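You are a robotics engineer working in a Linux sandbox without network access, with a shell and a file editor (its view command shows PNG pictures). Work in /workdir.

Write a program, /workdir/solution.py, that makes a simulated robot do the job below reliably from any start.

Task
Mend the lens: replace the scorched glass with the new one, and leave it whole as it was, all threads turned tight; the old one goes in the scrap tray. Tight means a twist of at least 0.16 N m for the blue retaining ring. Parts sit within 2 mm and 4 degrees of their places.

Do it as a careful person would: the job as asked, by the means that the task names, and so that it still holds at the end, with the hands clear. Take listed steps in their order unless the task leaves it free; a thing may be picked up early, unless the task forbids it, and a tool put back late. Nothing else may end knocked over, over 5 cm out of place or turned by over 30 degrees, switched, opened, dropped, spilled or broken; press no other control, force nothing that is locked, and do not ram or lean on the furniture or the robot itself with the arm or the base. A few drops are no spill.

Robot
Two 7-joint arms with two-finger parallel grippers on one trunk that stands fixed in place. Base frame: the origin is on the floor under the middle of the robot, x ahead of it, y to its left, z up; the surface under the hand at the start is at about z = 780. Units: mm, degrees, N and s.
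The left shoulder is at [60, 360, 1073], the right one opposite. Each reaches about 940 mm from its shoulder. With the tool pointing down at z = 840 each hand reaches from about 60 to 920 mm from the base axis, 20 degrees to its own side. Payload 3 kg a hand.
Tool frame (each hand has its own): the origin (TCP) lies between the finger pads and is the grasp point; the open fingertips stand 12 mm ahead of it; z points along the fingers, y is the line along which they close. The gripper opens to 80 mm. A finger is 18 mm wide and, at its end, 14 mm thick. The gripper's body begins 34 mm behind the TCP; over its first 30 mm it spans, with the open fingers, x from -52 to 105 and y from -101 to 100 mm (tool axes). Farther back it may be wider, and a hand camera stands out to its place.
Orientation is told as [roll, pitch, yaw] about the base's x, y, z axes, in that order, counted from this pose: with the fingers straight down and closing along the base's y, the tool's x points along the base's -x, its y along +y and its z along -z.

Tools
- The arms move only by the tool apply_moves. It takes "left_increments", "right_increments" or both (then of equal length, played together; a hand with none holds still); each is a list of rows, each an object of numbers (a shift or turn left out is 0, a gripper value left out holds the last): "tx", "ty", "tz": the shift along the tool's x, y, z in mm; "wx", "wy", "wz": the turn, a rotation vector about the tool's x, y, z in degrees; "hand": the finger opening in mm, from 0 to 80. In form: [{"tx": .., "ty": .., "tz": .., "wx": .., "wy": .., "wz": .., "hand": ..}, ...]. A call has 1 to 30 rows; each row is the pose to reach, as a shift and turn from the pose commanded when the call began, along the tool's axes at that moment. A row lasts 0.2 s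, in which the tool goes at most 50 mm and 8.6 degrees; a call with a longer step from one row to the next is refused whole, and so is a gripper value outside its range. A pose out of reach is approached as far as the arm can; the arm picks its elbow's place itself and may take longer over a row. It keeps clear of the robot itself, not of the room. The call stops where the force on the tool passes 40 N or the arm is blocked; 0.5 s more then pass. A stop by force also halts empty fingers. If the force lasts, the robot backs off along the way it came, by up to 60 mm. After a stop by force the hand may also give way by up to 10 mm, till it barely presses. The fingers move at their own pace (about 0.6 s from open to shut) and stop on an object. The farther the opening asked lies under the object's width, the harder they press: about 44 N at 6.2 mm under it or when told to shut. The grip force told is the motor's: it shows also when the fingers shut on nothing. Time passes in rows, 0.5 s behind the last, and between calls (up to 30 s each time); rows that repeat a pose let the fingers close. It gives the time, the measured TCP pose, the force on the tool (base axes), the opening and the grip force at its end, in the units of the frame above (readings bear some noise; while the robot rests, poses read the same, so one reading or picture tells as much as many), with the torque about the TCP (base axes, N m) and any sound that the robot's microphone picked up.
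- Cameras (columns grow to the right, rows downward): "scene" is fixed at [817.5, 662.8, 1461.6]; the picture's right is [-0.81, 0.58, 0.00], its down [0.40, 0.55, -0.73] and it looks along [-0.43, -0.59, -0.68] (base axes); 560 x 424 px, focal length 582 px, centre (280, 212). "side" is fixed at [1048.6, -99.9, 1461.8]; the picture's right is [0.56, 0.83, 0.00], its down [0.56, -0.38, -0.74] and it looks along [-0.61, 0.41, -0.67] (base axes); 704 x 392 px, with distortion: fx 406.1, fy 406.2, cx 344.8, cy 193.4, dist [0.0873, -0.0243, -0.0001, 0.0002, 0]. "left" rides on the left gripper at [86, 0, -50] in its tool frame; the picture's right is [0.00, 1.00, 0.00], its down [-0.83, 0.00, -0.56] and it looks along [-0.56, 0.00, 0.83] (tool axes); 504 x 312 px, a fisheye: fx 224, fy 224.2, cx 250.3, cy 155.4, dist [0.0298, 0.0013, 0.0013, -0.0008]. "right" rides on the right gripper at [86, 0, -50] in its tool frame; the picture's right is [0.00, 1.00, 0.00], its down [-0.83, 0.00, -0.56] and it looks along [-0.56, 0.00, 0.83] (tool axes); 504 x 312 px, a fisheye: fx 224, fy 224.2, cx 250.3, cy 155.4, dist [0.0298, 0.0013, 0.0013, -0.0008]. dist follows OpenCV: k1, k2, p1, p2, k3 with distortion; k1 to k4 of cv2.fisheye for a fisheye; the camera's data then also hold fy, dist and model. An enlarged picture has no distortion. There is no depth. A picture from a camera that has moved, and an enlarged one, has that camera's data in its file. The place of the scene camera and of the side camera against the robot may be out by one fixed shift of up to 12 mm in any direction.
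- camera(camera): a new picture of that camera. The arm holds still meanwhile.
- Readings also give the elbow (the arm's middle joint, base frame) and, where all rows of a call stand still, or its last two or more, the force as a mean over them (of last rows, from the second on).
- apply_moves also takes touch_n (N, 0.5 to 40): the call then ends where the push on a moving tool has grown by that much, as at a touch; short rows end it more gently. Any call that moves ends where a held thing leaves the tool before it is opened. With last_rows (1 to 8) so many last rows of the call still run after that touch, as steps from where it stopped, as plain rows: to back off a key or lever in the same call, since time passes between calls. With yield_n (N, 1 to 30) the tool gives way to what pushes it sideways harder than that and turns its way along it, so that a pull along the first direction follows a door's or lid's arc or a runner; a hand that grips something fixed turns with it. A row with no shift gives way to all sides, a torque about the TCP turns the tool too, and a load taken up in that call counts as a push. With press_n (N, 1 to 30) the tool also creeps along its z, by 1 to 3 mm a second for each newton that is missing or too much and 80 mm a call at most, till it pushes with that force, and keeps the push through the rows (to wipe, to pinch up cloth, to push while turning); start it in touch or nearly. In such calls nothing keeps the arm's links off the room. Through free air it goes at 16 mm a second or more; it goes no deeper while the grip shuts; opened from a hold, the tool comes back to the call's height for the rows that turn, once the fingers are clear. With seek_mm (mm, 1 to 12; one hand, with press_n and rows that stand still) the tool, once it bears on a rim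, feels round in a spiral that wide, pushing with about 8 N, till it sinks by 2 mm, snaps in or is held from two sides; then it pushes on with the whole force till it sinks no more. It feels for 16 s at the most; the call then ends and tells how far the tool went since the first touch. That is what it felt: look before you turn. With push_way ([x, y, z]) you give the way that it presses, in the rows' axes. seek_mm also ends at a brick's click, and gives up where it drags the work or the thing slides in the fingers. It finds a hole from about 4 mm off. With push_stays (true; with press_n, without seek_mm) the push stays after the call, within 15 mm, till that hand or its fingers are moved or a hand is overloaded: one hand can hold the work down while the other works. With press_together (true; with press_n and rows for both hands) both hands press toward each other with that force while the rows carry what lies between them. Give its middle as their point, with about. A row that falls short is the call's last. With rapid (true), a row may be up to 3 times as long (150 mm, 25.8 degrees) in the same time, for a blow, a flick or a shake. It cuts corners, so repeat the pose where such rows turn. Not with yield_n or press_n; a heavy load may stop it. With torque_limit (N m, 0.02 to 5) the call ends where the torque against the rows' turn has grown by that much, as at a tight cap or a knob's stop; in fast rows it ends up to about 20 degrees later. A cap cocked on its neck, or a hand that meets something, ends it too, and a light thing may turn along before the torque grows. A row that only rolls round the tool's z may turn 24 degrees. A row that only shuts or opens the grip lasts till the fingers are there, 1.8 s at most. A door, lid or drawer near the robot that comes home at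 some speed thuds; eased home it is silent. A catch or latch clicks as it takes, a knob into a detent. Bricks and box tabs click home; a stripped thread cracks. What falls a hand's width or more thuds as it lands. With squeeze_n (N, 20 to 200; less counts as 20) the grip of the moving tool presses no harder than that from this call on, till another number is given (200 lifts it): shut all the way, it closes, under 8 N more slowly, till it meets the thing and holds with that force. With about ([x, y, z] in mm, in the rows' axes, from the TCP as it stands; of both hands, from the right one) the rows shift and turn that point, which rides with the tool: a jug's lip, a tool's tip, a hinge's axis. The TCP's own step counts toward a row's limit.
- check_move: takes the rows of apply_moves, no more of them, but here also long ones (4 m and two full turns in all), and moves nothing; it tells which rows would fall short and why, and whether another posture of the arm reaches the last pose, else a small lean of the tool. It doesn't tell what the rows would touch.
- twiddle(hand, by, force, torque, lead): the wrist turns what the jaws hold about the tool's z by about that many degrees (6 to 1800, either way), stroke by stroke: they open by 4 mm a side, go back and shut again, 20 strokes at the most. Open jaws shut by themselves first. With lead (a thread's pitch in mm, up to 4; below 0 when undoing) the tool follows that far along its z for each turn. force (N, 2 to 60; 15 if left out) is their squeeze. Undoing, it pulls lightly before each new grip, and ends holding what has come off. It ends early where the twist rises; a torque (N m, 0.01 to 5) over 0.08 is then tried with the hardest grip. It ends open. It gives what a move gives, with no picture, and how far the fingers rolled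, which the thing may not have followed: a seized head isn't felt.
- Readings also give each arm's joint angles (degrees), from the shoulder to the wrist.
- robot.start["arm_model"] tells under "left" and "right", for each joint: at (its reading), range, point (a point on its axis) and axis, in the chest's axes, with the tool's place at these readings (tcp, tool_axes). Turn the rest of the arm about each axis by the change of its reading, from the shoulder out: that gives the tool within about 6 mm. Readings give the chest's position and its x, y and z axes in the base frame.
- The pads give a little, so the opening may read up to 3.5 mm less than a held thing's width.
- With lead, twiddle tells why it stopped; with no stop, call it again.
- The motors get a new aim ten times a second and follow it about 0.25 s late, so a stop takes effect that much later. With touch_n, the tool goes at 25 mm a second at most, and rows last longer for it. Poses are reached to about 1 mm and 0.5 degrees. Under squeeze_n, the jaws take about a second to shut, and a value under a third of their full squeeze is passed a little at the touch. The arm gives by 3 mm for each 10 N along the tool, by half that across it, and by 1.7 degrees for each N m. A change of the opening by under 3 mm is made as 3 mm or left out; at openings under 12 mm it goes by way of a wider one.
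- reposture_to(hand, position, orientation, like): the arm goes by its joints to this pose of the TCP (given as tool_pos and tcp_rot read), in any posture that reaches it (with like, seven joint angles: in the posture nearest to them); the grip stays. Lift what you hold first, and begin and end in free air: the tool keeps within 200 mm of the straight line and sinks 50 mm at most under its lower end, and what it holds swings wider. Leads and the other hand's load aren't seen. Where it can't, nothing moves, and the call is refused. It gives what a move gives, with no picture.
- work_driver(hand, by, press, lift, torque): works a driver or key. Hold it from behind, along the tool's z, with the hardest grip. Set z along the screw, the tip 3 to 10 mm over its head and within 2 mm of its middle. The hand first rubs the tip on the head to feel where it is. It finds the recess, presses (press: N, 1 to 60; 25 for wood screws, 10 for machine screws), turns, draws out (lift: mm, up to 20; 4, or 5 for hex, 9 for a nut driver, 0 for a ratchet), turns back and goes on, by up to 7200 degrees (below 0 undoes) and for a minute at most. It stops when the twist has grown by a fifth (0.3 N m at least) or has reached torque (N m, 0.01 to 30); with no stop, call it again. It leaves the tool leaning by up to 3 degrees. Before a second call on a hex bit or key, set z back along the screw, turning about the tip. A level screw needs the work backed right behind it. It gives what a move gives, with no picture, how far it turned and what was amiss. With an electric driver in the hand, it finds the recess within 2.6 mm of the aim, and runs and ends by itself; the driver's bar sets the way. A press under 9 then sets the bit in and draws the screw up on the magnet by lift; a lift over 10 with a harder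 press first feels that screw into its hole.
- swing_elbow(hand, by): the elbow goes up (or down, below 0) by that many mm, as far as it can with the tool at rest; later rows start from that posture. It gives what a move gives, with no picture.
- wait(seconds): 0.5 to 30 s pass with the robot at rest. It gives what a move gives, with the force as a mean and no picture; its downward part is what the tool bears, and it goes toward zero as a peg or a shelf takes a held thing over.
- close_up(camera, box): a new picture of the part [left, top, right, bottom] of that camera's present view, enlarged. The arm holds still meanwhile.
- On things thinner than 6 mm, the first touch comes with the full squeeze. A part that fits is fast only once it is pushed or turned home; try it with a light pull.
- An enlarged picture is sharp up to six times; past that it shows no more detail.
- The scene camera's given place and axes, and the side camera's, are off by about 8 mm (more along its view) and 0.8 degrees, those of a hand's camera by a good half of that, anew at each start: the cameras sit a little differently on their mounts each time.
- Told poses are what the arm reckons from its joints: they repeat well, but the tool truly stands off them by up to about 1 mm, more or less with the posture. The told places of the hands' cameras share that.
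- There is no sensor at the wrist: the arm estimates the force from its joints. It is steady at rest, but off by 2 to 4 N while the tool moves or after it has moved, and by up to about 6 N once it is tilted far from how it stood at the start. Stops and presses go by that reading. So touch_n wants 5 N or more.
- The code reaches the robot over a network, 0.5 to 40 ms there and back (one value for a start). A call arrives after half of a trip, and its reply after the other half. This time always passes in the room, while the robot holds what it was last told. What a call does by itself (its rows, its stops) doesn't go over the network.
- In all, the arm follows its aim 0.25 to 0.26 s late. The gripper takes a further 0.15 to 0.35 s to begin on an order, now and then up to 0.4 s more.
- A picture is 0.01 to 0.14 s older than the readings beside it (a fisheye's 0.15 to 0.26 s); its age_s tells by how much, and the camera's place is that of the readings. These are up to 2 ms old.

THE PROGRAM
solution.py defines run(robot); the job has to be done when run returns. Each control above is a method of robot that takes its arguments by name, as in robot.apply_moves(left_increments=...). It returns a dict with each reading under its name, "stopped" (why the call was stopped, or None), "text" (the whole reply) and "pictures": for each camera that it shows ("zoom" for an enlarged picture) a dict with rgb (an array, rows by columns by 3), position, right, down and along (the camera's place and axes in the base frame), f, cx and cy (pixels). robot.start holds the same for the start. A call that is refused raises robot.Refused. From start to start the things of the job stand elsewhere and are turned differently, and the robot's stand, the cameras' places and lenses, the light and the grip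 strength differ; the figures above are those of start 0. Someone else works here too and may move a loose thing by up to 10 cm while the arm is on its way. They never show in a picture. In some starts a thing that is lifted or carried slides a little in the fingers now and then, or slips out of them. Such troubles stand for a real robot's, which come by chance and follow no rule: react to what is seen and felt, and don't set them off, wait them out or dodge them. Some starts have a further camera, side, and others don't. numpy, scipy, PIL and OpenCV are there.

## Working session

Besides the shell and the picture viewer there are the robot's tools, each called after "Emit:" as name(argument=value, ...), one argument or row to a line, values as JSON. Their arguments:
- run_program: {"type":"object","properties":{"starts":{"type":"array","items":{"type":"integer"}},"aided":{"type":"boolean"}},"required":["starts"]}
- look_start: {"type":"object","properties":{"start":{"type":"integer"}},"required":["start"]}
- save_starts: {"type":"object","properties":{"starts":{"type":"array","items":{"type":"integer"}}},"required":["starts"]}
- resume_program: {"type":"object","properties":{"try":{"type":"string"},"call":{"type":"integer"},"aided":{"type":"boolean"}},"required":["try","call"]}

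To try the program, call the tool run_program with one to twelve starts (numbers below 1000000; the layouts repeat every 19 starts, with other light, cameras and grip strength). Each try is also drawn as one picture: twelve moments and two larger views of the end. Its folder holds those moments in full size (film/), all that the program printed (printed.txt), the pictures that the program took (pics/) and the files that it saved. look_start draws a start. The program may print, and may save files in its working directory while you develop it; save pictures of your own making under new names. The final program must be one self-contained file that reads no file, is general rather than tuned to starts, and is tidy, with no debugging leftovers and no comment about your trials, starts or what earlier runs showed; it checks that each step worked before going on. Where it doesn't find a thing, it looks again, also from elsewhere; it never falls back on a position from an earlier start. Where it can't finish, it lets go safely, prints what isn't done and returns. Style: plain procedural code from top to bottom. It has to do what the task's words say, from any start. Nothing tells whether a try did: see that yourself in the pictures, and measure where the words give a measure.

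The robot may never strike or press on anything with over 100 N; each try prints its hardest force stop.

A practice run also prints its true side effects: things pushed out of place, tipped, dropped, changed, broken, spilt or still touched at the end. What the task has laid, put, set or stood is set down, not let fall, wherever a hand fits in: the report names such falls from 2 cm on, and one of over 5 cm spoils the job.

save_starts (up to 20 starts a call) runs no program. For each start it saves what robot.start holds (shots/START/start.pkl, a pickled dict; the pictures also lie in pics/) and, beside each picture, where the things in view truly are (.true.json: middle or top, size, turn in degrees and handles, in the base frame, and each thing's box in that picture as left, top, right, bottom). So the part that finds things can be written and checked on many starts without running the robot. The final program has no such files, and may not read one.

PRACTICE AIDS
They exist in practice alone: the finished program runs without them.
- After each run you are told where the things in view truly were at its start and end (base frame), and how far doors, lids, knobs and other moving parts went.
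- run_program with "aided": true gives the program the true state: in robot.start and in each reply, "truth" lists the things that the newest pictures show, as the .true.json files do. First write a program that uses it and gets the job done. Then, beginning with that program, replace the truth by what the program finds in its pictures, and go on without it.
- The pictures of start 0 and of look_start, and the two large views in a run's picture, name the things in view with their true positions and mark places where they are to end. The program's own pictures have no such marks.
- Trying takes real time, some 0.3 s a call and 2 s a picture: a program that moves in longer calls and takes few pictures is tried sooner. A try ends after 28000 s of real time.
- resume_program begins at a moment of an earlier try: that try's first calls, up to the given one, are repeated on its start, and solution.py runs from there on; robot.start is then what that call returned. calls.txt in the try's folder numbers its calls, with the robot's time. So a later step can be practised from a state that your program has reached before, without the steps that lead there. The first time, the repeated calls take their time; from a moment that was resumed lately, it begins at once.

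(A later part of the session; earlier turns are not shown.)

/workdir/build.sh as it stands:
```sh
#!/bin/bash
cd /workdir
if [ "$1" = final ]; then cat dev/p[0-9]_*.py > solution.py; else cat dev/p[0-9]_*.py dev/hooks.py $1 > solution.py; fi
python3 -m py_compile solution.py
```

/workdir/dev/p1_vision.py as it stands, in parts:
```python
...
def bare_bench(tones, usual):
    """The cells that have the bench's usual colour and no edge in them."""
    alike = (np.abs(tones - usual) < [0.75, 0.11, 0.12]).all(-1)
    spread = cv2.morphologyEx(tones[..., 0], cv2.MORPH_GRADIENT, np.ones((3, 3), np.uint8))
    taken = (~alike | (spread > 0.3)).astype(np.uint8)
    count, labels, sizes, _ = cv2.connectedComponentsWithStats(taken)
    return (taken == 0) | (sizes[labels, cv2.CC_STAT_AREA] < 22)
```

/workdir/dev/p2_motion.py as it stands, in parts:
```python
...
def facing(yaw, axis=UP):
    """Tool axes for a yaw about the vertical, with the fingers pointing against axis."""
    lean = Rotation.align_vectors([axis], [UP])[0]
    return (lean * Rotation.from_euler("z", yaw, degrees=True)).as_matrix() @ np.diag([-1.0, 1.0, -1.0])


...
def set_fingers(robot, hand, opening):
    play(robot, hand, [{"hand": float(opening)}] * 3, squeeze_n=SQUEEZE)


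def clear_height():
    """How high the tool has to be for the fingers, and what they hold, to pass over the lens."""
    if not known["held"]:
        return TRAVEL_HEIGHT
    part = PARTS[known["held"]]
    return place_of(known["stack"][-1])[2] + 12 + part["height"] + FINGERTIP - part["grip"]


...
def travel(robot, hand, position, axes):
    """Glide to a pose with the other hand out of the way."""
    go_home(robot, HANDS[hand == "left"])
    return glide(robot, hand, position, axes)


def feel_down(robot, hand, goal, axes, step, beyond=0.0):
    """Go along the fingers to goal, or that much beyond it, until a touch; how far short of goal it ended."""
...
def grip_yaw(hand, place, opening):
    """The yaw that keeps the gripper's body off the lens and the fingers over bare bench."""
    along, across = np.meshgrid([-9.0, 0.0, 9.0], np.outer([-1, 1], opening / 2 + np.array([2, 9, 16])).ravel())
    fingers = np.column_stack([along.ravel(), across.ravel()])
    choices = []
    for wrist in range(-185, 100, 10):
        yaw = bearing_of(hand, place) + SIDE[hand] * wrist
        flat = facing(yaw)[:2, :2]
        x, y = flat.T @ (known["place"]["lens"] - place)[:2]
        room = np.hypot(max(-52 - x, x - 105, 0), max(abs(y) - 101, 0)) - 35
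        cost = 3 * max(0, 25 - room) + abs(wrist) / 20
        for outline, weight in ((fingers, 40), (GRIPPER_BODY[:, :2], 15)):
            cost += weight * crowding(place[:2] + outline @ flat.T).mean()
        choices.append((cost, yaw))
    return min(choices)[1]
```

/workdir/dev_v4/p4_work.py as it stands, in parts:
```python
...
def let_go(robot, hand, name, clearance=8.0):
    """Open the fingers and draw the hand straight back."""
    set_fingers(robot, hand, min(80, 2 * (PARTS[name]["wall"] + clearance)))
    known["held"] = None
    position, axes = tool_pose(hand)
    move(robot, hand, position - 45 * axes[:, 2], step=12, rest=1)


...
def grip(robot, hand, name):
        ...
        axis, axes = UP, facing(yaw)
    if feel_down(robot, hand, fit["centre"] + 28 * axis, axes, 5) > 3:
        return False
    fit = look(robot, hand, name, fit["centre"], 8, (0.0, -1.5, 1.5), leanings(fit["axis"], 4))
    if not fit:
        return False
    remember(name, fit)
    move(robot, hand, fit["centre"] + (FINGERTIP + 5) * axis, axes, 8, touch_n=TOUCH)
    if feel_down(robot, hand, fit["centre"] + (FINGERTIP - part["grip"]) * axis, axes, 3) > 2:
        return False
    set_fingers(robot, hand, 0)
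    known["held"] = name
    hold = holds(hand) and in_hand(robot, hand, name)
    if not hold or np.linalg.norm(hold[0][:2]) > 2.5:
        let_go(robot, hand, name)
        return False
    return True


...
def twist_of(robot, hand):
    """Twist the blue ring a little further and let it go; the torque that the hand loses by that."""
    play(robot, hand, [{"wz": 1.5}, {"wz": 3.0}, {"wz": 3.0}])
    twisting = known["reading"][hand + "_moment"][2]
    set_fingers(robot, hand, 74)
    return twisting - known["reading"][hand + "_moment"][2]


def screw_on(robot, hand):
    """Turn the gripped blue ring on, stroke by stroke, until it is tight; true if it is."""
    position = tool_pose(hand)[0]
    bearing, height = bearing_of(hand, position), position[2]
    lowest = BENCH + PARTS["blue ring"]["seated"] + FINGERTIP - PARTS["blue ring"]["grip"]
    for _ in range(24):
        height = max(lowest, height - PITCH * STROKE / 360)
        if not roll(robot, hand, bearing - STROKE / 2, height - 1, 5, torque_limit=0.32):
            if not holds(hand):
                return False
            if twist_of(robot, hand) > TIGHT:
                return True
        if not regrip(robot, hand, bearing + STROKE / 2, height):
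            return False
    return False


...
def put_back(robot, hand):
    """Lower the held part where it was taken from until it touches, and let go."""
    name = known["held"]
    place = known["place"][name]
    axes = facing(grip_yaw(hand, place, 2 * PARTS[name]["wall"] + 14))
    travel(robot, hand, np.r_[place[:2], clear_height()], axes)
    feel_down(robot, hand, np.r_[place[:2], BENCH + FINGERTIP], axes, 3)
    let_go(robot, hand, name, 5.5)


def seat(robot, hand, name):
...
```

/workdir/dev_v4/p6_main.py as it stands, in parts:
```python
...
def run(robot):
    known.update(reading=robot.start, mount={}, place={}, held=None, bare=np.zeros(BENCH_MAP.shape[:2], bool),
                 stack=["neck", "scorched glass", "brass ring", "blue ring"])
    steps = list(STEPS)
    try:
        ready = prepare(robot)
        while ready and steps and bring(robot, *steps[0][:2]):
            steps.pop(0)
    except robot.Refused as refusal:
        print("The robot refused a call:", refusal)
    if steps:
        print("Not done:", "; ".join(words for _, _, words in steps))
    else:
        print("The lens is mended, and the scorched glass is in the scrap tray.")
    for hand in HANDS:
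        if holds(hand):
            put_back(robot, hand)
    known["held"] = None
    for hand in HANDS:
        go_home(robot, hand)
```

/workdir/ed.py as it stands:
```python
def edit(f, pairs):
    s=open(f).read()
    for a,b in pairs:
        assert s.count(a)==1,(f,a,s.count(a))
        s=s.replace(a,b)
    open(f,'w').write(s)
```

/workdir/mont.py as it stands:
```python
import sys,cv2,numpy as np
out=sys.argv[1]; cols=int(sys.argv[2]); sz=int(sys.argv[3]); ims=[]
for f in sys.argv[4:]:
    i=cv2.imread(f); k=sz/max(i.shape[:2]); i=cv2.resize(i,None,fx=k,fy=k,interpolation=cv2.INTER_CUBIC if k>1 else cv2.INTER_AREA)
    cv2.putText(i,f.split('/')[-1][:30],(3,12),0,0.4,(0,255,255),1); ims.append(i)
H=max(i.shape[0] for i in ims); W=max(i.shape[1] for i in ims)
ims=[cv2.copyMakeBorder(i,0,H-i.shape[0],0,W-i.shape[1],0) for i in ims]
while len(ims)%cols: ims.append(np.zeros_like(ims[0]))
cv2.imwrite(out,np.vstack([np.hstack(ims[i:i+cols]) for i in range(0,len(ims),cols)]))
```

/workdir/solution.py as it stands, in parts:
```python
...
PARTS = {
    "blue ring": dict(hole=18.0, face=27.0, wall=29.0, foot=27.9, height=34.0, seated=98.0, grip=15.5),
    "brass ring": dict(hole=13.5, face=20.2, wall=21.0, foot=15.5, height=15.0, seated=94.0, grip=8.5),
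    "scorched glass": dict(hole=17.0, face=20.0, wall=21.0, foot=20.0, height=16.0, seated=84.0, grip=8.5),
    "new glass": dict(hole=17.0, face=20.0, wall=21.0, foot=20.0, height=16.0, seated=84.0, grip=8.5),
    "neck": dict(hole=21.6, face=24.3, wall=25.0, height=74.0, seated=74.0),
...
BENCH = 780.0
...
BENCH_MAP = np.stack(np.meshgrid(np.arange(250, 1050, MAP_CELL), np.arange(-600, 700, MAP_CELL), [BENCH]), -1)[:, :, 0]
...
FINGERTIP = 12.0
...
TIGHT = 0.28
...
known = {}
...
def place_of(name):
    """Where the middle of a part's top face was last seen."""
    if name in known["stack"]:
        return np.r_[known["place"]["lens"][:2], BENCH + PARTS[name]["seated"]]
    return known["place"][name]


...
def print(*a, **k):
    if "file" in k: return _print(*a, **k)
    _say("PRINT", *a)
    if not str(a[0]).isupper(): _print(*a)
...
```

```bash
cd /workdir; cat > /tmp/ed3.py <<'EOF'
from ed import edit
edit("dev/p2_motion.py", [
('''    """The yaw that keeps the gripper's body off the lens and the fingers over bare bench."""''',
 '''    """The yaw that keeps the body off the lens, and the fingers over bare bench and off where they were stopped."""'''),
('''        cost = 3 * max(0, 25 - room) + abs(wrist) / 20
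''', '''        cost = 3 * max(0, 25 - room) + abs(wrist) / 20
        cost += sum(15 * np.cos(np.radians(yaw - stopped)) ** 8 for stopped in known["stopped yaws"])
'''),
])
edit("dev/p4_work.py", [
('''part["grip"]) * axis, axes, 3) > 2:
        return False
    set_fingers(robot, hand, 0)
''', '''part["grip"]) * axis, axes, 3) > 2:
        known["stopped yaws"].append(yaw)
        return False
    known["stopped yaws"].clear()
    set_fingers(robot, hand, 0)
'''),
('''            if twist_of(robot, hand) > TIGHT:
                return True
''', '''            twist = twist_of(robot, hand)
            if twist > TIGHT:
                print(f"The blue ring is tightened to {twist:.2f} N m.")
                return True
'''),
('''    """Lower the held part where it was taken from until it touches, and let go."""
    name = known["held"]
    place = known["place"][name]
    axes = facing(grip_yaw(hand, place, 2 * PARTS[name]["wall"] + 14))
    travel(robot, hand, np.r_[place[:2], clear_height()], axes)
    feel_down(robot, hand, np.r_[place[:2], BENCH + FINGERTIP], axes, 3)
    let_go(robot, hand, name, 5.5)
''', '''    """Lower the held part where it was taken from until it touches, and let go."""
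    name = known["held"]
    if name not in known["stack"]:
        place = place_of(name)
        axes = facing(grip_yaw(hand, place, 2 * PARTS[name]["wall"] + 14))
        travel(robot, hand, np.r_[place[:2], clear_height()], axes)
        feel_down(robot, hand, np.r_[place[:2], BENCH + FINGERTIP], axes, 3)
    let_go(robot, hand, name, 5.5)
'''),
])
edit("dev/p6_main.py", [
('''    known.update(reading=robot.start, mount={}, place={}, held=None, bare=np.zeros(BENCH_MAP.shape[:2], bool),
                 stack=["neck", "scorched glass", "brass ring", "blue ring"])
''', '''    known.update(reading=robot.start, mount={}, place={}, held=None, stopped_yaws=[],
                 bare=np.zeros(BENCH_MAP.shape[:2], bool), stack=["neck", "scorched glass", "brass ring", "blue ring"])
'''),
])
EOF
PYTHONPATH=. python3 /tmp/ed3.py; sed -i 's/"stopped yaws"/"stopped_yaws"/' dev/p*.py; ./build.sh final; awk 'length>120{print FILENAME": "FNR": "length}' solution.py; wc -l solution.py; python3 -m pyflakes solution.py 2>&1 | head; python3 - <<'EOF'
import ast
src=open("/workdir/solution.py").read()
tree=ast.parse(src)
names=[n.name for n in tree.body if isinstance(n,ast.FunctionDef)]+[t.id for n in tree.body if isinstance(n,ast.Assign) for t in n.targets]
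used=[n.id for n in ast.walk(tree) if isinstance(n,ast.Name) and isinstance(n.ctx,ast.Load)]
print([n for n in names if n not in used])
for f in tree.body:
    if isinstance(f,ast.FunctionDef):
        loads={n.id for n in ast.walk(f) if isinstance(n,ast.Name) and isinstance(n.ctx,ast.Load)}
        stores={n.id for n in ast.walk(f) if isinstance(n,ast.Name) and isinstance(n.ctx,ast.Store)}|{a.arg for a in f.args.args}
        u=stores-loads-{"_"}
        if u: print(f.name,u)
EOF
```

```text
1147 solution.py
python3.13: No module named pyflakes
['run']
bare_bench {'count'}
```

```bash
cd /workdir; sed -i 's/    count, labels, sizes, _ = cv2.connectedComponentsWithStats(taken)/    _, labels, sizes, _ = cv2.connectedComponentsWithStats(taken)/' dev/p1_vision.py; ./build.sh final; cp solution.py sol_033.py; md5sum solution.py
```

```text
c33da802c2e610fde04d135f5c10373e  solution.py
```

Emit:
run_program(
  starts=[200,201,202,203,204,205,206,207,208,209,210,211],
)

```text
start 200: the program ran to its end; ended at 539 s after 293 calls; force stops 0; side effects: none; picture: runs/033_start200/film.png
truly, at the start (base frame, mm): lens barrel middle [799.0, 88.0, 817.0], turned -79.0 degrees; new glass middle [684.0, 131.0, 788.0], turned -156.0 degrees; brass pressure ring middle [799.0, 88.0, 866.0], turned -79.0 degrees; blue retaining ring middle [799.0, 88.0, 861.0], turned -79.0 degrees; scorched glass middle [799.0, 88.0, 856.0], turned -79.0 degrees; lens scrap top [710.0, -70.0, 784.0], turned -90.0 degrees; white optics pad middle [715.0, 215.0, 782.0], turned -90.0 degrees; scrap tray middle [710.0, -70.0, 792.0], turned -90.0 degrees; blue reset button middle [938.0, 419.0, 826.0], slid to -0.0 (shut 0.0, open 2.0); grade dial middle [935.0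, 478.0, 834.0], turned to -45.0 degrees (shut -45.0, open 45.0)
truly, at the end (base frame, mm): lens barrel middle [799.0, 88.0, 817.0], turned -79.0 degrees; new glass middle [798.0, 88.0, 856.0], turned -131.0 degrees; brass pressure ring middle [798.0, 88.0, 866.0], turned -126.0 degrees; blue retaining ring middle [799.0, 88.0, 861.0], turned -139.0 degrees; scorched glass middle [709.0, -71.0, 792.0], turned -97.0 degrees; lens scrap top [710.0, -70.0, 784.0], turned -90.0 degrees
truly, parts that move: blue reset button slides from 0 (shut) to 2 (open) mm: -0 at the start, -0 to -0 on the way, -0 at the end; grade dial turns from -45 (shut) to 45 (open) degrees: -45 at the start, -45 to -45 on the way, -45 at the end; gauge needle turns from 0 (shut) to 342 (open) degrees: -0 at the start, -0 to -0 on the way, -0 at the end; gauge plunger slides from 0 (shut) to 10 (open) mm: -0 at the start, -0 to -0 on the way, -0 at the end; keyboard drawer slides from 0 (shut) to 240 (open) mm: 0 at the start, 0 to 0 on the way, 0 at the end; extractor switch turns from -40 (shut) to 40 (open) degrees: 40 at the start, 40 to 40 on the way, 40 at the end; bench scale tare button slides from 0 (shut) to 2 (open) mm: -0 at the start, -0 to -0 on the way, -0 at the end
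The blue ring is tightened to 0.66 N m.
The lens is mended, and the scorched glass is in the scrap tray.

start 201: the program ran to its end; ended at 544 s after 298 calls; force stops 0; side effects: none; picture: runs/033_start201/film.png
truly, at the start (base frame, mm): lens barrel middle [675.0, 32.0, 817.0], turned -77.0 degrees; new glass middle [731.0, 174.0, 788.0], turned -45.0 degrees; brass pressure ring middle [675.0, 32.0, 866.0], turned -77.0 degrees; blue retaining ring middle [675.0, 32.0, 861.0], turned -77.0 degrees; scorched glass middle [675.0, 32.0, 856.0], turned -77.0 degrees; lens scrap top [610.0, -120.0, 784.0], turned -90.0 degrees; white optics pad middle [615.0, 165.0, 782.0], turned -90.0 degrees; scrap tray middle [610.0, -120.0, 792.0], turned -90.0 degrees; blue reset button middle [838.0, 369.0, 826.0], slid to -0.0 (shut 0.0, open 2.0); grade dial middle [835.0, 428.0, 834.0], turned to -45.0 degrees (shut -45.0, open 45.0)
truly, at the end (base frame, mm): lens barrel middle [676.0, 32.0, 817.0], turned -79.0 degrees; new glass middle [675.0, 33.0, 856.0], turned 32.0 degrees; brass pressure ring middle [675.0, 32.0, 866.0], turned -88.0 degrees; blue retaining ring middle [676.0, 32.0, 861.0], turned -124.0 degrees; scorched glass middle [609.0, -121.0, 792.0], turned -84.0 degrees; lens scrap top [610.0, -120.0, 784.0], turned -90.0 degrees; white optics pad middle [615.0, 165.0, 782.0], turned -90.0 degrees
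truly, parts that move: blue reset button slides from 0 (shut) to 2 (open) mm: -0 at the start, -0 to -0 on the way, -0 at the end; grade dial turns from -45 (shut) to 45 (open) degrees: -45 at the start, -45 to -45 on the way, -45 at the end; gauge plunger slides from 0 (shut) to 10 (open) mm: -0 at the start, -0 to -0 on the way, -0 at the end; keyboard drawer slides from 0 (shut) to 240 (open) mm: 0 at the start, 0 to 0 on the way, 0 at the end; extractor switch turns from -40 (shut) to 40 (open) degrees: 40 at the start, 40 to 40 on the way, 40 at the end; bench scale tare button slides from 0 (shut) to 2 (open) mm: -0 at the start, -0 to -0 on the way, -0 at the end; gauge needle turns from 0 (shut) to 342 (open) degrees: -0 at the start, -0 to -0 on the way, -0 at the end
The blue ring is tightened to 0.76 N m.
The lens is mended, and the scorched glass is in the scrap tray.

start 202: the program ran to its end; ended at 547 s after 288 calls; force stops 0; side effects: none; picture: runs/033_start202/film.png
truly, at the start (base frame, mm): lens barrel middle [674.0, 33.0, 817.0], turned -128.0 degrees; new glass middle [679.0, 266.0, 788.0], turned 163.0 degrees; brass pressure ring middle [674.0, 33.0, 866.0], turned -128.0 degrees; blue retaining ring middle [674.0, 33.0, 861.0], turned -128.0 degrees; scorched glass middle [674.0, 33.0, 856.0], turned -128.0 degrees; lens scrap top [610.0, -120.0, 784.0], turned -90.0 degrees; white optics pad middle [615.0, 165.0, 782.0], turned -90.0 degrees; scrap tray middle [610.0, -120.0, 792.0], turned -90.0 degrees; blue reset button middle [838.0, 369.0, 826.0], slid to -0.0 (shut 0.0, open 2.0); grade dial middle [835.0, 428.0, 834.0], turned to -45.0 degrees (shut -45.0, open 45.0); extractor switch middle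 [835.0, 492.0, 834.0], turned to 40.0 degrees (shut -40.0, open 40.0); ink pad middle [900.0, 210.0, 788.0], turned -90.0 degrees; keyboard drawer middle [658.0, 330.0, 650.0], slid to 0.0 (shut 0.0, open 240.0)
truly, at the end (base frame, mm): lens barrel middle [674.0, 33.0, 817.0], turned -127.0 degrees; new glass middle [674.0, 33.0, 856.0], turned 132.0 degrees; brass pressure ring middle [674.0, 32.0, 866.0], turned -118.0 degrees; blue retaining ring middle [674.0, 33.0, 861.0], turned -161.0 degrees; scorched glass middle [609.0, -124.0, 792.0], turned -132.0 degrees; lens scrap top [610.0, -120.0, 784.0], turned -90.0 degrees; white optics pad middle [615.0, 165.0, 782.0], turned -90.0 degrees
truly, parts that move: blue reset button slides from 0 (shut) to 2 (open) mm: -0 at the start, -0 to -0 on the way, -0 at the end; grade dial turns from -45 (shut) to 45 (open) degrees: -45 at the start, -45 to -45 on the way, -45 at the end; extractor switch turns from -40 (shut) to 40 (open) degrees: 40 at the start, 40 to 40 on the way, 40 at the end; keyboard drawer slides from 0 (shut) to 240 (open) mm: 0 at the start, 0 to 0 on the way, 0 at the end; gauge plunger slides from 0 (shut) to 10 (open) mm: -0 at the start, -0 to -0 on the way, -0 at the end; gauge needle turns from 0 (shut) to 342 (open) degrees: -0 at the start, -0 to -0 on the way, -0 at the end; bench scale tare button slides from 0 (shut) to 2 (open) mm: -0 at the start, -0 to -0 on the way, -0 at the end
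The blue ring is tightened to 0.32 N m.
The lens is mended, and the scorched glass is in the scrap tray.

start 203: the program ran to its end; ended at 570 s after 299 calls; force stops 0; side effects: none; picture: runs/033_start203/film.png
truly, at the start (base frame, mm): lens barrel middle [646.0, -27.0, 817.0], turned -98.0 degrees; new glass middle [717.0, 87.0, 793.0], turned -152.0 degrees; brass pressure ring middle [646.0, -27.0, 866.0], turned -98.0 degrees; blue retaining ring middle [646.0, -27.0, 861.0], turned -98.0 degrees; scorched glass middle [646.0, -27.0, 856.0], turned -98.0 degrees; lens scrap top [660.0, -170.0, 784.0], turned -90.0 degrees; scrap tray middle [660.0, -170.0, 792.0], turned -90.0 degrees; white optics pad middle [734.0, 120.0, 782.0], turned -91.0 degrees; blue reset button middle [888.0, 319.0, 826.0], slid to -0.0 (shut 0.0, open 2.0); enamel mug middle [1010.0, -370.0, 910.0], turned 110.0 degrees
truly, at the end (base frame, mm): lens barrel middle [646.0, -28.0, 817.0], turned -101.0 degrees; new glass middle [647.0, -28.0, 856.0], turned -60.0 degrees; brass pressure ring middle [647.0, -28.0, 866.0], turned -82.0 degrees; blue retaining ring middle [646.0, -28.0, 861.0], turned -75.0 degrees; scorched glass middle [661.0, -171.0, 792.0], turned -55.0 degrees; lens scrap top [660.0, -170.0, 784.0], turned -90.0 degrees
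truly, parts that move: blue reset button slides from 0 (shut) to 2 (open) mm: -0 at the start, -0 to -0 on the way, -0 at the end; gauge needle turns from 0 (shut) to 342 (open) degrees: -0 at the start, -0 to -0 on the way, -0 at the end; keyboard drawer slides from 0 (shut) to 240 (open) mm: 0 at the start, 0 to 0 on the way, 0 at the end; gauge plunger slides from 0 (shut) to 10 (open) mm: -0 at the start, -0 to -0 on the way, -0 at the end; grade dial turns from -45 (shut) to 45 (open) degrees: -45 at the start, -45 to -45 on the way, -45 at the end; extractor switch turns from -40 (shut) to 40 (open) degrees: 40 at the start, 40 to 40 on the way, 40 at the end; bench scale tare button slides from 0 (shut) to 2 (open) mm: -0 at the start, -0 to -0 on the way, -0 at the end
The blue ring is tightened to 0.30 N m.
The lens is mended, and the scorched glass is in the scrap tray.

start 204: the program ran to its end; ended at 552 s after 293 calls; force stops 0; side effects: none; picture: runs/033_start204/film.png
truly, at the start (base frame, mm): lens barrel middle [713.0, 20.0, 817.0], turned -54.0 degrees; new glass middle [808.0, 182.0, 788.0], turned 150.0 degrees; brass pressure ring middle [713.0, 20.0, 866.0], turned -54.0 degrees; blue retaining ring middle [713.0, 20.0, 861.0], turned -54.0 degrees; scorched glass middle [713.0, 20.0, 856.0], turned -54.0 degrees; lens scrap top [660.0, -120.0, 784.0], turned -90.0 degrees; scrap tray middle [660.0, -120.0, 792.0], turned -90.0 degrees; white optics pad middle [665.0, 165.0, 782.0], turned -90.0 degrees
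truly, at the end (base frame, mm): lens barrel middle [713.0, 20.0, 817.0], turned -54.0 degrees; new glass middle [713.0, 19.0, 856.0], turned 131.0 degrees; brass pressure ring middle [714.0, 19.0, 866.0], turned -83.0 degrees; blue retaining ring middle [713.0, 20.0, 861.0], turned -73.0 degrees; scorched glass middle [661.0, -122.0, 792.0], turned -48.0 degrees; lens scrap top [660.0, -120.0, 784.0], turned -90.0 degrees
truly, parts that move: gauge needle turns from 0 (shut) to 342 (open) degrees: -0 at the start, -0 to -0 on the way, -0 at the end; blue reset button slides from 0 (shut) to 2 (open) mm: -0 at the start, -0 to -0 on the way, -0 at the end; keyboard drawer slides from 0 (shut) to 240 (open) mm: 0 at the start, 0 to 0 on the way, 0 at the end; grade dial turns from -45 (shut) to 45 (open) degrees: -45 at the start, -45 to -45 on the way, -45 at the end; gauge plunger slides from 0 (shut) to 10 (open) mm: -0 at the start, -0 to -0 on the way, -0 at the end; extractor switch turns from -40 (shut) to 40 (open) degrees: 40 at the start, 40 to 40 on the way, 40 at the end; bench scale tare button slides from 0 (shut) to 2 (open) mm: -0 at the start, -0 to -0 on the way, -0 at the end
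The blue ring is tightened to 0.71 N m.
The lens is mended, and the scorched glass is in the scrap tray.

start 205: the program ran to its end; ended at 551 s after 295 calls; force stops 0; side effects: none; picture: runs/033_start205/film.png
truly, at the start (base frame, mm): lens barrel middle [516.0, 81.0, 817.0], turned -109.0 degrees; new glass middle [511.0, 321.0, 788.0], turned 50.0 degrees; brass pressure ring middle [516.0, 81.0, 866.0], turned -109.0 degrees; blue retaining ring middle [516.0, 81.0, 861.0], turned -109.0 degrees; scorched glass middle [516.0, 81.0, 856.0], turned -109.0 degrees; lens scrap top [510.0, -70.0, 784.0], turned -90.0 degrees; white optics pad middle [515.0, 215.0, 782.0], turned -90.0 degrees; scrap tray middle [510.0, -70.0, 792.0], turned -90.0 degrees; blue reset button middle [738.0, 419.0, 826.0], slid to -0.0 (shut 0.0, open 2.0); grade dial middle [735.0, 478.0, 834.0], turned to -45.0 degrees (shut -45.0, open 45.0); ink pad middle [800.0, 260.0, 788.0], turned -90.0 degrees; white lot card middle [755.0, 90.0, 781.0], turned -87.0 degrees; extractor switch middle [735.0, 543.0, 834.0], turned to 40.0 degrees (shut -40.0, open 40.0); rubber stamp middle [830.0, 359.0, 819.0], turned -90.0 degrees
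truly, at the end (base frame, mm): lens barrel middle [516.0, 81.0, 817.0], turned -110.0 degrees; new glass middle [516.0, 81.0, 856.0], turned -22.0 degrees; brass pressure ring middle [517.0, 80.0, 866.0], turned 120.0 degrees; blue retaining ring middle [516.0, 81.0, 861.0], turned -142.0 degrees; scorched glass middle [510.0, -71.0, 792.0], turned -26.0 degrees; lens scrap top [510.0, -70.0, 784.0], turned -90.0 degrees; white optics pad middle [515.0, 215.0, 782.0], turned -90.0 degrees; grade dial middle [735.0, 478.0, 834.0], turned to -45.0 degrees (shut -45.0, open 45.0); blue reset button middle [738.0, 419.0, 826.0], slid to -0.0 (shut 0.0, open 2.0)
truly, parts that move: blue reset button slides from 0 (shut) to 2 (open) mm: -0 at the start, -0 to -0 on the way, -0 at the end; grade dial turns from -45 (shut) to 45 (open) degrees: -45 at the start, -45 to -45 on the way, -45 at the end; extractor switch turns from -40 (shut) to 40 (open) degrees: 40 at the start, 40 to 40 on the way, 40 at the end; gauge plunger slides from 0 (shut) to 10 (open) mm: -0 at the start, -0 to -0 on the way, -0 at the end; keyboard drawer slides from 0 (shut) to 240 (open) mm: 0 at the start, 0 to 0 on the way, 0 at the end; gauge needle turns from 0 (shut) to 342 (open) degrees: -0 at the start, -0 to -0 on the way, -0 at the end
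The blue ring is tightened to 0.77 N m.
The lens is mended, and the scorched glass is in the scrap tray.

start 206: the program ran to its end; ended at 549 s after 289 calls; force stops 0; side effects: none; picture: runs/033_start206/film.png
truly, at the start (base frame, mm): lens barrel middle [734.0, -53.0, 817.0], turned -100.0 degrees; new glass middle [704.0, 91.0, 788.0], turned 42.0 degrees; brass pressure ring middle [734.0, -53.0, 866.0], turned -100.0 degrees; blue retaining ring middle [734.0, -53.0, 861.0], turned -100.0 degrees; scorched glass middle [734.0, -53.0, 856.0], turned -100.0 degrees; lens scrap top [610.0, -170.0, 784.0], turned -90.0 degrees; white optics pad middle [615.0, 115.0, 782.0], turned -90.0 degrees; scrap tray middle [610.0, -170.0, 792.0], turned -90.0 degrees; blue reset button middle [838.0, 319.0, 826.0], slid to -0.0 (shut 0.0, open 2.0); grade dial middle [835.0, 378.0, 834.0], turned to -45.0 degrees (shut -45.0, open 45.0)
truly, at the end (base frame, mm): lens barrel middle [734.0, -53.0, 817.0], turned -100.0 degrees; new glass middle [735.0, -53.0, 856.0], turned 58.0 degrees; brass pressure ring middle [735.0, -53.0, 866.0], turned -160.0 degrees; blue retaining ring middle [734.0, -53.0, 861.0], turned 169.0 degrees; scorched glass middle [612.0, -172.0, 792.0], turned -101.0 degrees; lens scrap top [610.0, -170.0, 784.0], turned -90.0 degrees; scrap tray middle [610.0, -170.0, 792.0], turned -90.0 degrees
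truly, parts that move: blue reset button slides from 0 (shut) to 2 (open) mm: -0 at the start, -0 to -0 on the way, -0 at the end; grade dial turns from -45 (shut) to 45 (open) degrees: -45 at the start, -45 to -45 on the way, -45 at the end; keyboard drawer slides from 0 (shut) to 240 (open) mm: 0 at the start, 0 to 0 on the way, 0 at the end; gauge plunger slides from 0 (shut) to 10 (open) mm: -0 at the start, -0 to -0 on the way, -0 at the end
The blue ring is tightened to 0.55 N m.
The lens is mended, and the scorched glass is in the scrap tray.

start 207: the program ran to its end; ended at 593 s after 317 calls; force stops 0; side effects: none; picture: runs/033_start207/film.png
truly, at the start (base frame, mm): lens barrel middle [732.0, 27.0, 817.0], turned -82.0 degrees; new glass middle [594.0, -44.0, 788.0], turned -52.0 degrees; brass pressure ring middle [732.0, 27.0, 866.0], turned -82.0 degrees; blue retaining ring middle [732.0, 27.0, 861.0], turned -82.0 degrees; scorched glass middle [732.0, 27.0, 856.0], turned -82.0 degrees; lens scrap top [610.0, -220.0, 784.0], turned -90.0 degrees; blue reset button middle [838.0, 269.0, 826.0], slid to -0.0 (shut 0.0, open 2.0); grade dial middle [835.0, 328.0, 834.0], turned to -45.0 degrees (shut -45.0, open 45.0); scrap tray middle [610.0, -220.0, 792.0], turned -90.0 degrees; white optics pad middle [615.0, 65.0, 782.0], turned -90.0 degrees; extractor switch middle [835.0, 392.0, 834.0], turned to 40.0 degrees (shut -40.0, open 40.0); rubber stamp middle [930.0, 209.0, 819.0], turned -90.0 degrees; ink pad middle [900.0, 110.0, 788.0], turned -90.0 degrees; small cleaning brush middle [940.0, 300.0, 797.0], turned -90.0 degrees; keyboard drawer middle [658.0, 230.0, 650.0], slid to 0.0 (shut 0.0, open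 240.0)
truly, at the end (base frame, mm): lens barrel middle [732.0, 27.0, 817.0], turned -83.0 degrees; new glass middle [732.0, 27.0, 856.0], turned -132.0 degrees; brass pressure ring middle [733.0, 27.0, 866.0], turned -131.0 degrees; blue retaining ring middle [732.0, 27.0, 861.0], turned -145.0 degrees; scorched glass middle [610.0, -222.0, 792.0], turned -82.0 degrees; lens scrap top [610.0, -220.0, 784.0], turned -90.0 degrees; scrap tray middle [610.0, -220.0, 792.0], turned -90.0 degrees
truly, parts that move: blue reset button slides from 0 (shut) to 2 (open) mm: -0 at the start, -0 to -0 on the way, -0 at the end; grade dial turns from -45 (shut) to 45 (open) degrees: -45 at the start, -45 to -45 on the way, -45 at the end; extractor switch turns from -40 (shut) to 40 (open) degrees: 40 at the start, 40 to 40 on the way, 40 at the end; keyboard drawer slides from 0 (shut) to 240 (open) mm: 0 at the start, 0 to 0 on the way, 0 at the end; bench scale tare button slides from 0 (shut) to 2 (open) mm: -0 at the start, -0 to -0 on the way, -0 at the end; gauge plunger slides from 0 (shut) to 10 (open) mm: -0 at the start, -0 to -0 on the way, -0 at the end; gauge needle turns from 0 (shut) to 342 (open) degrees: -0 at the start, -0 to -0 on the way, -0 at the end
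The blue ring is tightened to 0.51 N m.
The lens is mended, and the scorched glass is in the scrap tray.

start 208: the program ran to its end; ended at 545 s after 296 calls; force stops 0; side effects: none; picture: runs/033_start208/film.png
truly, at the start (base frame, mm): lens barrel middle [635.0, 111.0, 817.0], turned -90.0 degrees; new glass middle [464.0, 143.0, 791.0], turned 45.0 degrees; brass pressure ring middle [635.0, 111.0, 866.0], turned -90.0 degrees; blue retaining ring middle [635.0, 111.0, 861.0], turned -90.0 degrees; scorched glass middle [635.0, 111.0, 856.0], turned -90.0 degrees; lens scrap top [510.0, -120.0, 784.0], turned -90.0 degrees; scrap tray middle [510.0, -120.0, 792.0], turned -90.0 degrees; white optics pad middle [512.0, 191.0, 782.0], turned -96.0 degrees; blue reset button middle [738.0, 369.0, 826.0], slid to -0.0 (shut 0.0, open 2.0); grade dial middle [735.0, 428.0, 834.0], turned to -45.0 degrees (shut -45.0, open 45.0); extractor switch middle [735.0, 492.0, 834.0], turned to 40.0 degrees (shut -40.0, open 40.0); ink pad middle [800.0, 210.0, 788.0], turned -90.0 degrees; rubber stamp middle [830.0, 309.0, 819.0], turned -90.0 degrees; keyboard drawer middle [558.0, 330.0, 650.0], slid to 0.0 (shut 0.0, open 240.0); small cleaning brush middle [840.0, 400.0, 797.0], turned -90.0 degrees; enamel mug middle [860.0, -320.0, 910.0], turned 110.0 degrees
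truly, at the end (base frame, mm): lens barrel middle [634.0, 111.0, 817.0], turned -90.0 degrees; new glass middle [634.0, 112.0, 856.0], turned -4.0 degrees; brass pressure ring middle [634.0, 112.0, 866.0], turned -50.0 degrees; blue retaining ring middle [634.0, 111.0, 861.0], turned 121.0 degrees; scorched glass middle [509.0, -121.0, 792.0], turned -119.0 degrees; lens scrap top [510.0, -120.0, 784.0], turned -90.0 degrees; white optics pad middle [512.0, 191.0, 782.0], turned -96.0 degrees; grade dial middle [735.0, 428.0, 834.0], turned to -45.0 degrees (shut -45.0, open 45.0); scrap tray middle [510.0, -120.0, 792.0], turned -90.0 degrees; blue reset button middle [738.0, 369.0, 826.0], slid to -0.0 (shut 0.0, open 2.0); extractor switch middle [735.0, 492.0, 834.0], turned to 40.0 degrees (shut -40.0, open 40.0)
truly, parts that move: blue reset button slides from 0 (shut) to 2 (open) mm: -0 at the start, -0 to -0 on the way, -0 at the end; grade dial turns from -45 (shut) to 45 (open) degrees: -45 at the start, -45 to -45 on the way, -45 at the end; extractor switch turns from -40 (shut) to 40 (open) degrees: 40 at the start, 40 to 40 on the way, 40 at the end; keyboard drawer slides from 0 (shut) to 240 (open) mm: 0 at the start, 0 to 0 on the way, 0 at the end; gauge plunger slides from 0 (shut) to 10 (open) mm: -0 at the start, -0 to -0 on the way, -0 at the end; gauge needle turns from 0 (shut) to 342 (open) degrees: -0 at the start, -0 to -0 on the way, -0 at the end
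The blue ring is tightened to 0.54 N m.
The lens is mended, and the scorched glass is in the scrap tray.

start 209: the program ran to its end; ended at 1095 s after 672 calls; force stops 0; side effects: none; picture: runs/033_start209/film.png
truly, at the start (base frame, mm): lens barrel middle [697.0, 294.0, 817.0], turned -85.0 degrees; new glass middle [587.0, 269.0, 793.0], turned 157.0 degrees; brass pressure ring middle [697.0, 294.0, 866.0], turned -85.0 degrees; blue retaining ring middle [697.0, 294.0, 861.0], turned -85.0 degrees; scorched glass middle [697.0, 294.0, 856.0], turned -85.0 degrees; lens scrap top [631.0, 47.0, 784.0], turned 54.0 degrees; scrap tray middle [631.0, 47.0, 792.0], turned 54.0 degrees; white optics pad middle [557.0, 292.0, 782.0], turned -72.0 degrees; grade dial middle [785.0, 528.0, 834.0], turned to -45.0 degrees (shut -45.0, open 45.0); blue reset button middle [788.0, 469.0, 826.0], slid to -0.0 (shut 0.0, open 2.0); extractor switch middle [785.0, 593.0, 834.0], turned to 40.0 degrees (shut -40.0, open 40.0); white lot card middle [805.0, 140.0, 781.0], turned -87.0 degrees; enamel mug middle [910.0, -220.0, 910.0], turned 110.0 degrees
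truly, at the end (base frame, mm): lens barrel middle [697.0, 294.0, 817.0], turned -85.0 degrees; new glass middle [587.0, 269.0, 793.0], turned 157.0 degrees; brass pressure ring middle [597.0, 169.0, 787.0], turned -11.0 degrees; blue retaining ring middle [635.0, 442.0, 797.0], turned -149.0 degrees; scorched glass middle [534.0, 388.0, 788.0], turned -81.0 degrees; lens scrap top [631.0, 47.0, 784.0], turned 54.0 degrees; white optics pad middle [557.0, 292.0, 782.0], turned -72.0 degrees
truly, parts that move: grade dial turns from -45 (shut) to 45 (open) degrees: -45 at the start, -45 to -45 on the way, -45 at the end; blue reset button slides from 0 (shut) to 2 (open) mm: -0 at the start, -0 to -0 on the way, -0 at the end; extractor switch turns from -40 (shut) to 40 (open) degrees: 40 at the start, 40 to 40 on the way, 40 at the end; keyboard drawer slides from 0 (shut) to 240 (open) mm: 0 at the start, 0 to 0 on the way, 0 at the end; bench scale tare button slides from 0 (shut) to 2 (open) mm: -0 at the start, -0 to -0 on the way, -0 at the end; gauge plunger slides from 0 (shut) to 10 (open) mm: -0 at the start, -0 to -0 on the way, -0 at the end; gauge needle turns from 0 (shut) to 342 (open) degrees: -0 at the start, -0 to -0 on the way, -0 at the end; top blue tool cabinet drawer slides from 0 (shut) to 375 (open) mm: 0 at the start, 0 to 0 on the way, 0 at the end
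Not done: put the scorched glass in the scrap tray; set the new glass in the barrel; put the brass pressure ring back; screw the blue retaining ring tight

start 210: the program ran to its end; ended at 551 s after 293 calls; force stops 0; side effects: none; picture: runs/033_start210/film.png
truly, at the start (base frame, mm): lens barrel middle [734.0, 122.0, 817.0], turned -101.0 degrees; new glass middle [766.0, 273.0, 788.0], turned 125.0 degrees; brass pressure ring middle [734.0, 122.0, 866.0], turned -101.0 degrees; blue retaining ring middle [734.0, 122.0, 861.0], turned -101.0 degrees; scorched glass middle [734.0, 122.0, 856.0], turned -101.0 degrees; lens scrap top [600.0, 94.0, 784.0], turned -108.0 degrees; white optics pad middle [615.0, 215.0, 782.0], turned -90.0 degrees; scrap tray middle [600.0, 94.0, 792.0], turned -108.0 degrees; blue reset button middle [838.0, 419.0, 826.0], slid to -0.0 (shut 0.0, open 2.0); grade dial middle [835.0, 478.0, 834.0], turned to -45.0 degrees (shut -45.0, open 45.0); keyboard drawer middle [658.0, 380.0, 650.0], slid to 0.0 (shut 0.0, open 240.0)
truly, at the end (base frame, mm): lens barrel middle [734.0, 122.0, 817.0], turned -101.0 degrees; new glass middle [735.0, 122.0, 856.0], turned 174.0 degrees; brass pressure ring middle [735.0, 122.0, 866.0], turned -48.0 degrees; blue retaining ring middle [734.0, 122.0, 861.0], turned -133.0 degrees; scorched glass middle [600.0, 93.0, 792.0], turned -102.0 degrees; lens scrap top [600.0, 94.0, 784.0], turned -108.0 degrees; white optics pad middle [615.0, 215.0, 782.0], turned -90.0 degrees
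truly, parts that move: blue reset button slides from 0 (shut) to 2 (open) mm: -0 at the start, -0 to -0 on the way, -0 at the end; grade dial turns from -45 (shut) to 45 (open) degrees: -45 at the start, -45 to -45 on the way, -45 at the end; keyboard drawer slides from 0 (shut) to 240 (open) mm: 0 at the start, 0 to 0 on the way, 0 at the end; gauge plunger slides from 0 (shut) to 10 (open) mm: -0 at the start, -0 to -0 on the way, -0 at the end; extractor switch turns from -40 (shut) to 40 (open) degrees: 40 at the start, 40 to 40 on the way, 40 at the end; gauge needle turns from 0 (shut) to 342 (open) degrees: -0 at the start, -0 to -0 on the way, -0 at the end
The blue ring is tightened to 0.30 N m.
The lens is mended, and the scorched glass is in the scrap tray.

start 211: the program ran to its end; ended at 624 s after 332 calls; force stops 0; side effects: none; picture: runs/033_start211/film.png
truly, at the start (base frame, mm): lens barrel middle [779.0, -42.0, 817.0], turned -80.0 degrees; new glass middle [805.0, 182.0, 791.0], turned 137.0 degrees; brass pressure ring middle [779.0, -42.0, 866.0], turned -80.0 degrees; blue retaining ring middle [779.0, -42.0, 861.0], turned -80.0 degrees; scorched glass middle [779.0, -42.0, 856.0], turned -80.0 degrees; lens scrap top [660.0, -170.0, 784.0], turned -90.0 degrees; scrap tray middle [660.0, -170.0, 792.0], turned -90.0 degrees
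truly, at the end (base frame, mm): lens barrel middle [779.0, -42.0, 817.0], turned -80.0 degrees; new glass middle [778.0, -43.0, 856.0], turned -141.0 degrees; brass pressure ring middle [779.0, -43.0, 866.0], turned -80.0 degrees; blue retaining ring middle [779.0, -42.0, 861.0], turned -105.0 degrees; scorched glass middle [661.0, -172.0, 792.0], turned -82.0 degrees; lens scrap top [660.0, -170.0, 784.0], turned -90.0 degrees
truly, parts that move: blue reset button slides from 0 (shut) to 2 (open) mm: -0 at the start, -0 to -0 on the way, -0 at the end; keyboard drawer slides from 0 (shut) to 240 (open) mm: 0 at the start, 0 to 0 on the way, 0 at the end; grade dial turns from -45 (shut) to 45 (open) degrees: -45 at the start, -45 to -45 on the way, -45 at the end; gauge plunger slides from 0 (shut) to 10 (open) mm: -0 at the start, -0 to -0 on the way, -0 at the end; extractor switch turns from -40 (shut) to 40 (open) degrees: 40 at the start, 40 to 40 on the way, 40 at the end
The blue ring is tightened to 0.34 N m.
The lens is mended, and the scorched glass is in the scrap tray.
```

View /workdir/runs/033_start209/film.png

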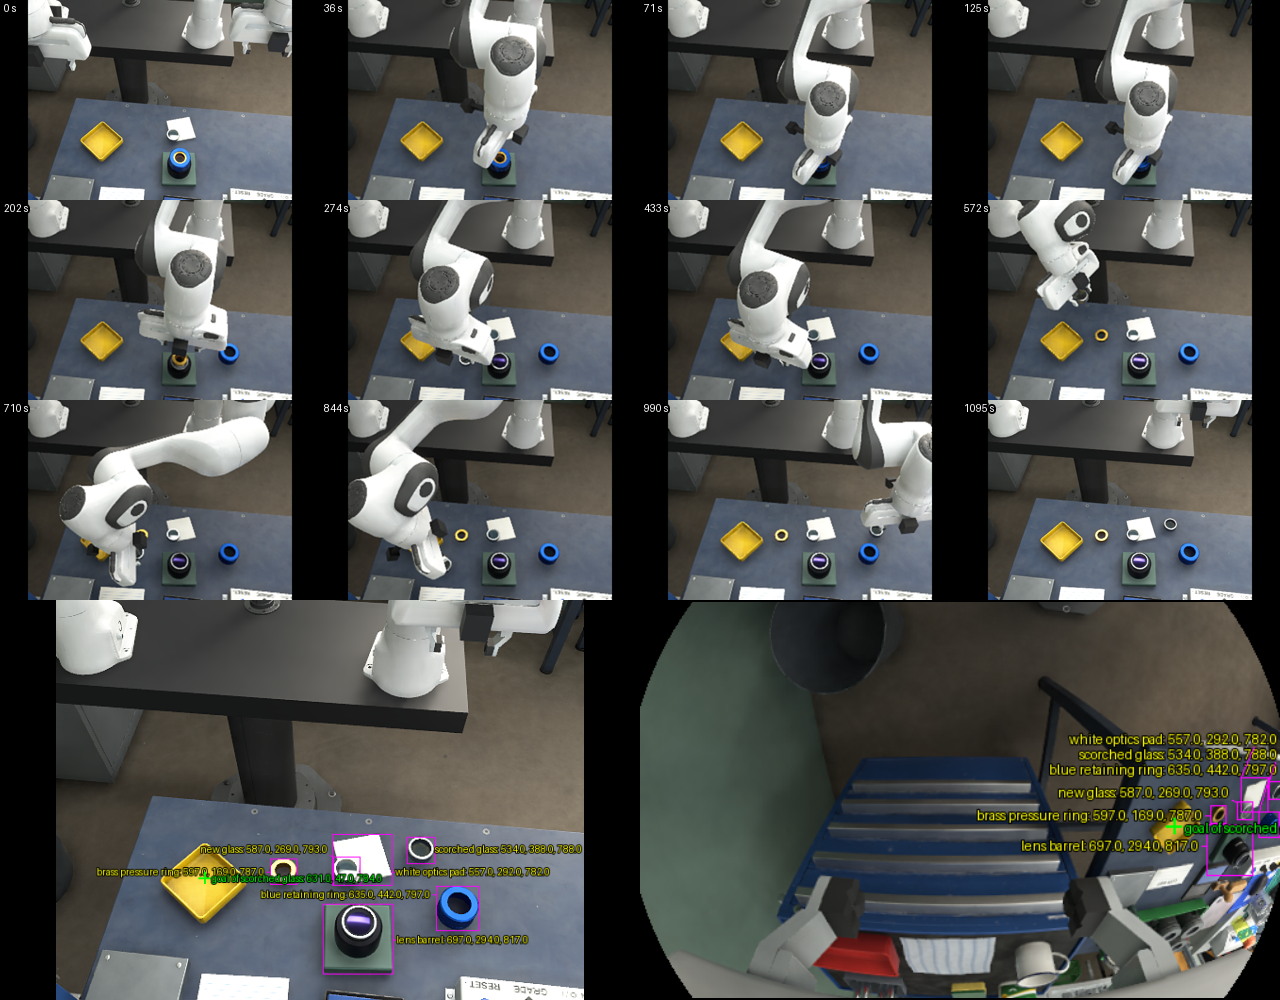

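```bash
cd /workdir; head -3 runs/033_start209/calls.txt; ls runs/033_start209/pics/*.png | xargs -n1 basename | sed 's/.png//' | tr '\n' ' ' | cut -c1-2200
```

```text
1 0.1 s camera
2 0.2 s close_up
3 0.3 s camera
000_left 000_right 000_scene 000_side 001_scene 002_zoom 003_scene 004_zoom 005_zoom 006_scene 009_zoom 012_zoom 014_zoom 020_zoom 023_zoom 025_right 027_right 031_zoom 034_zoom 036_zoom 042_zoom 045_zoom 047_left 050_left 052_left 054_left 057_zoom 060_zoom 065_zoom 126_zoom 134_left 136_left 139_zoom 142_zoom 146_zoom 150_zoom 158_left 160_zoom 164_zoom 168_zoom 173_left 174_zoom 175_zoom 176_zoom 178_zoom 179_zoom 180_left 181_scene 182_zoom 183_zoom 184_zoom 185_zoom 186_zoom 187_side 188_zoom 189_zoom 190_zoom 191_zoom 192_zoom 194_left 195_zoom 196_zoom 197_zoom 198_zoom 199_zoom 200_left 204_left 205_zoom 206_zoom 207_zoom 208_zoom 209_zoom 210_zoom 259_right 260_zoom 261_zoom 262_zoom 263_zoom 264_zoom 265_right 266_scene 267_zoom 268_zoom 269_zoom 270_zoom 271_zoom 272_side 273_zoom 274_zoom 275_zoom 276_zoom 277_zoom 280_left 281_zoom 282_zoom 283_zoom 284_zoom 285_zoom 286_left 290_right 291_zoom 292_zoom 293_zoom 294_zoom 295_zoom 296_right 300_left 301_zoom 302_zoom 303_zoom 304_zoom 305_zoom 306_zoom 330_left 331_zoom 332_zoom 333_zoom 334_zoom 335_zoom 336_zoom 357_left 358_zoom 359_zoom 360_zoom 361_zoom 362_zoom 363_zoom 390_left 391_zoom 392_zoom 393_zoom 394_zoom 395_zoom 396_zoom 417_left 418_zoom 419_zoom 420_zoom 421_zoom 422_zoom 423_zoom 442_left 443_zoom 444_zoom 445_zoom 446_zoom 447_zoom 448_zoom 472_scene 473_zoom 474_zoom 475_zoom 476_zoom 477_zoom 478_side 479_zoom 480_zoom 481_zoom 482_zoom 483_zoom 485_left 486_zoom 487_zoom 488_zoom 489_zoom 490_zoom 491_left 494_right 495_zoom 496_zoom 497_zoom 498_zoom 499_zoom 500_right 501_scene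 502_zoom 503_zoom 504_zoom 505_zoom 506_zoom 507_side 508_zoom 509_zoom 510_zoom 511_zoom 512_zoom 515_left 516_zoom 517_zoom 518_zoom 519_zoom 520_zoom 521_left 524_left 525_zoom 526_zoom 527_zoom 528_zoom 529_zoom 530_zoom 551_left 552_zoom 553_zoom 554_zoom 555_zoom 556_zoom 557_zoom 576_left 577_zoom 578_zoom 579_zoom 580_zoom 581_zoom 582_zoom 602_left 603_zoom 604_zoom 605_zoom 606_zoom 607_zoom 608_zoom 625_left 626_zoom 627_zoom 628_zoom 629_zoom 630_zoom 631_zoom 650_left 651_zoom 652_zoom 653_zoom 654_zoom 655_zoom 656_zoom 676_right 677_zoom 678_zoom 679_zoom 680_zoom 682_zoom 683_right 684
```

```bash
cd /workdir/runs/033_start209/pics; python3 ../../../mont.py /tmp/m1.png 3 380 158_left.png 160_zoom.png 164_zoom.png 168_zoom.png 173_left.png 174_zoom.png 175_zoom.png 176_zoom.png 180_left.png; sed -n 156,182p ../calls.txt | tr '\n' ';'
```

```text
156 259.8 s camera;157 260.1 s close_up;158 260.8 s close_up;159 261.2 s close_up;160 261.7 s close_up;161 262.4 s close_up;162 265.1 s apply_moves;163 265.1 s camera;164 265.4 s close_up;165 265.9 s close_up;166 266.4 s close_up;167 267.1 s close_up;168 268.0 s close_up;169 268.9 s camera;170 273.9 s apply_moves;171 274.8 s apply_moves;172 274.9 s camera;173 275.1 s close_up;174 275.5 s close_up;175 276.3 s close_up;176 277.0 s close_up;177 277.8 s close_up;178 278.6 s close_up;179 280.5 s apply_moves;180 281.2 s apply_moves;181 282.6 s apply_moves;182 283.5 s apply_moves;
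```

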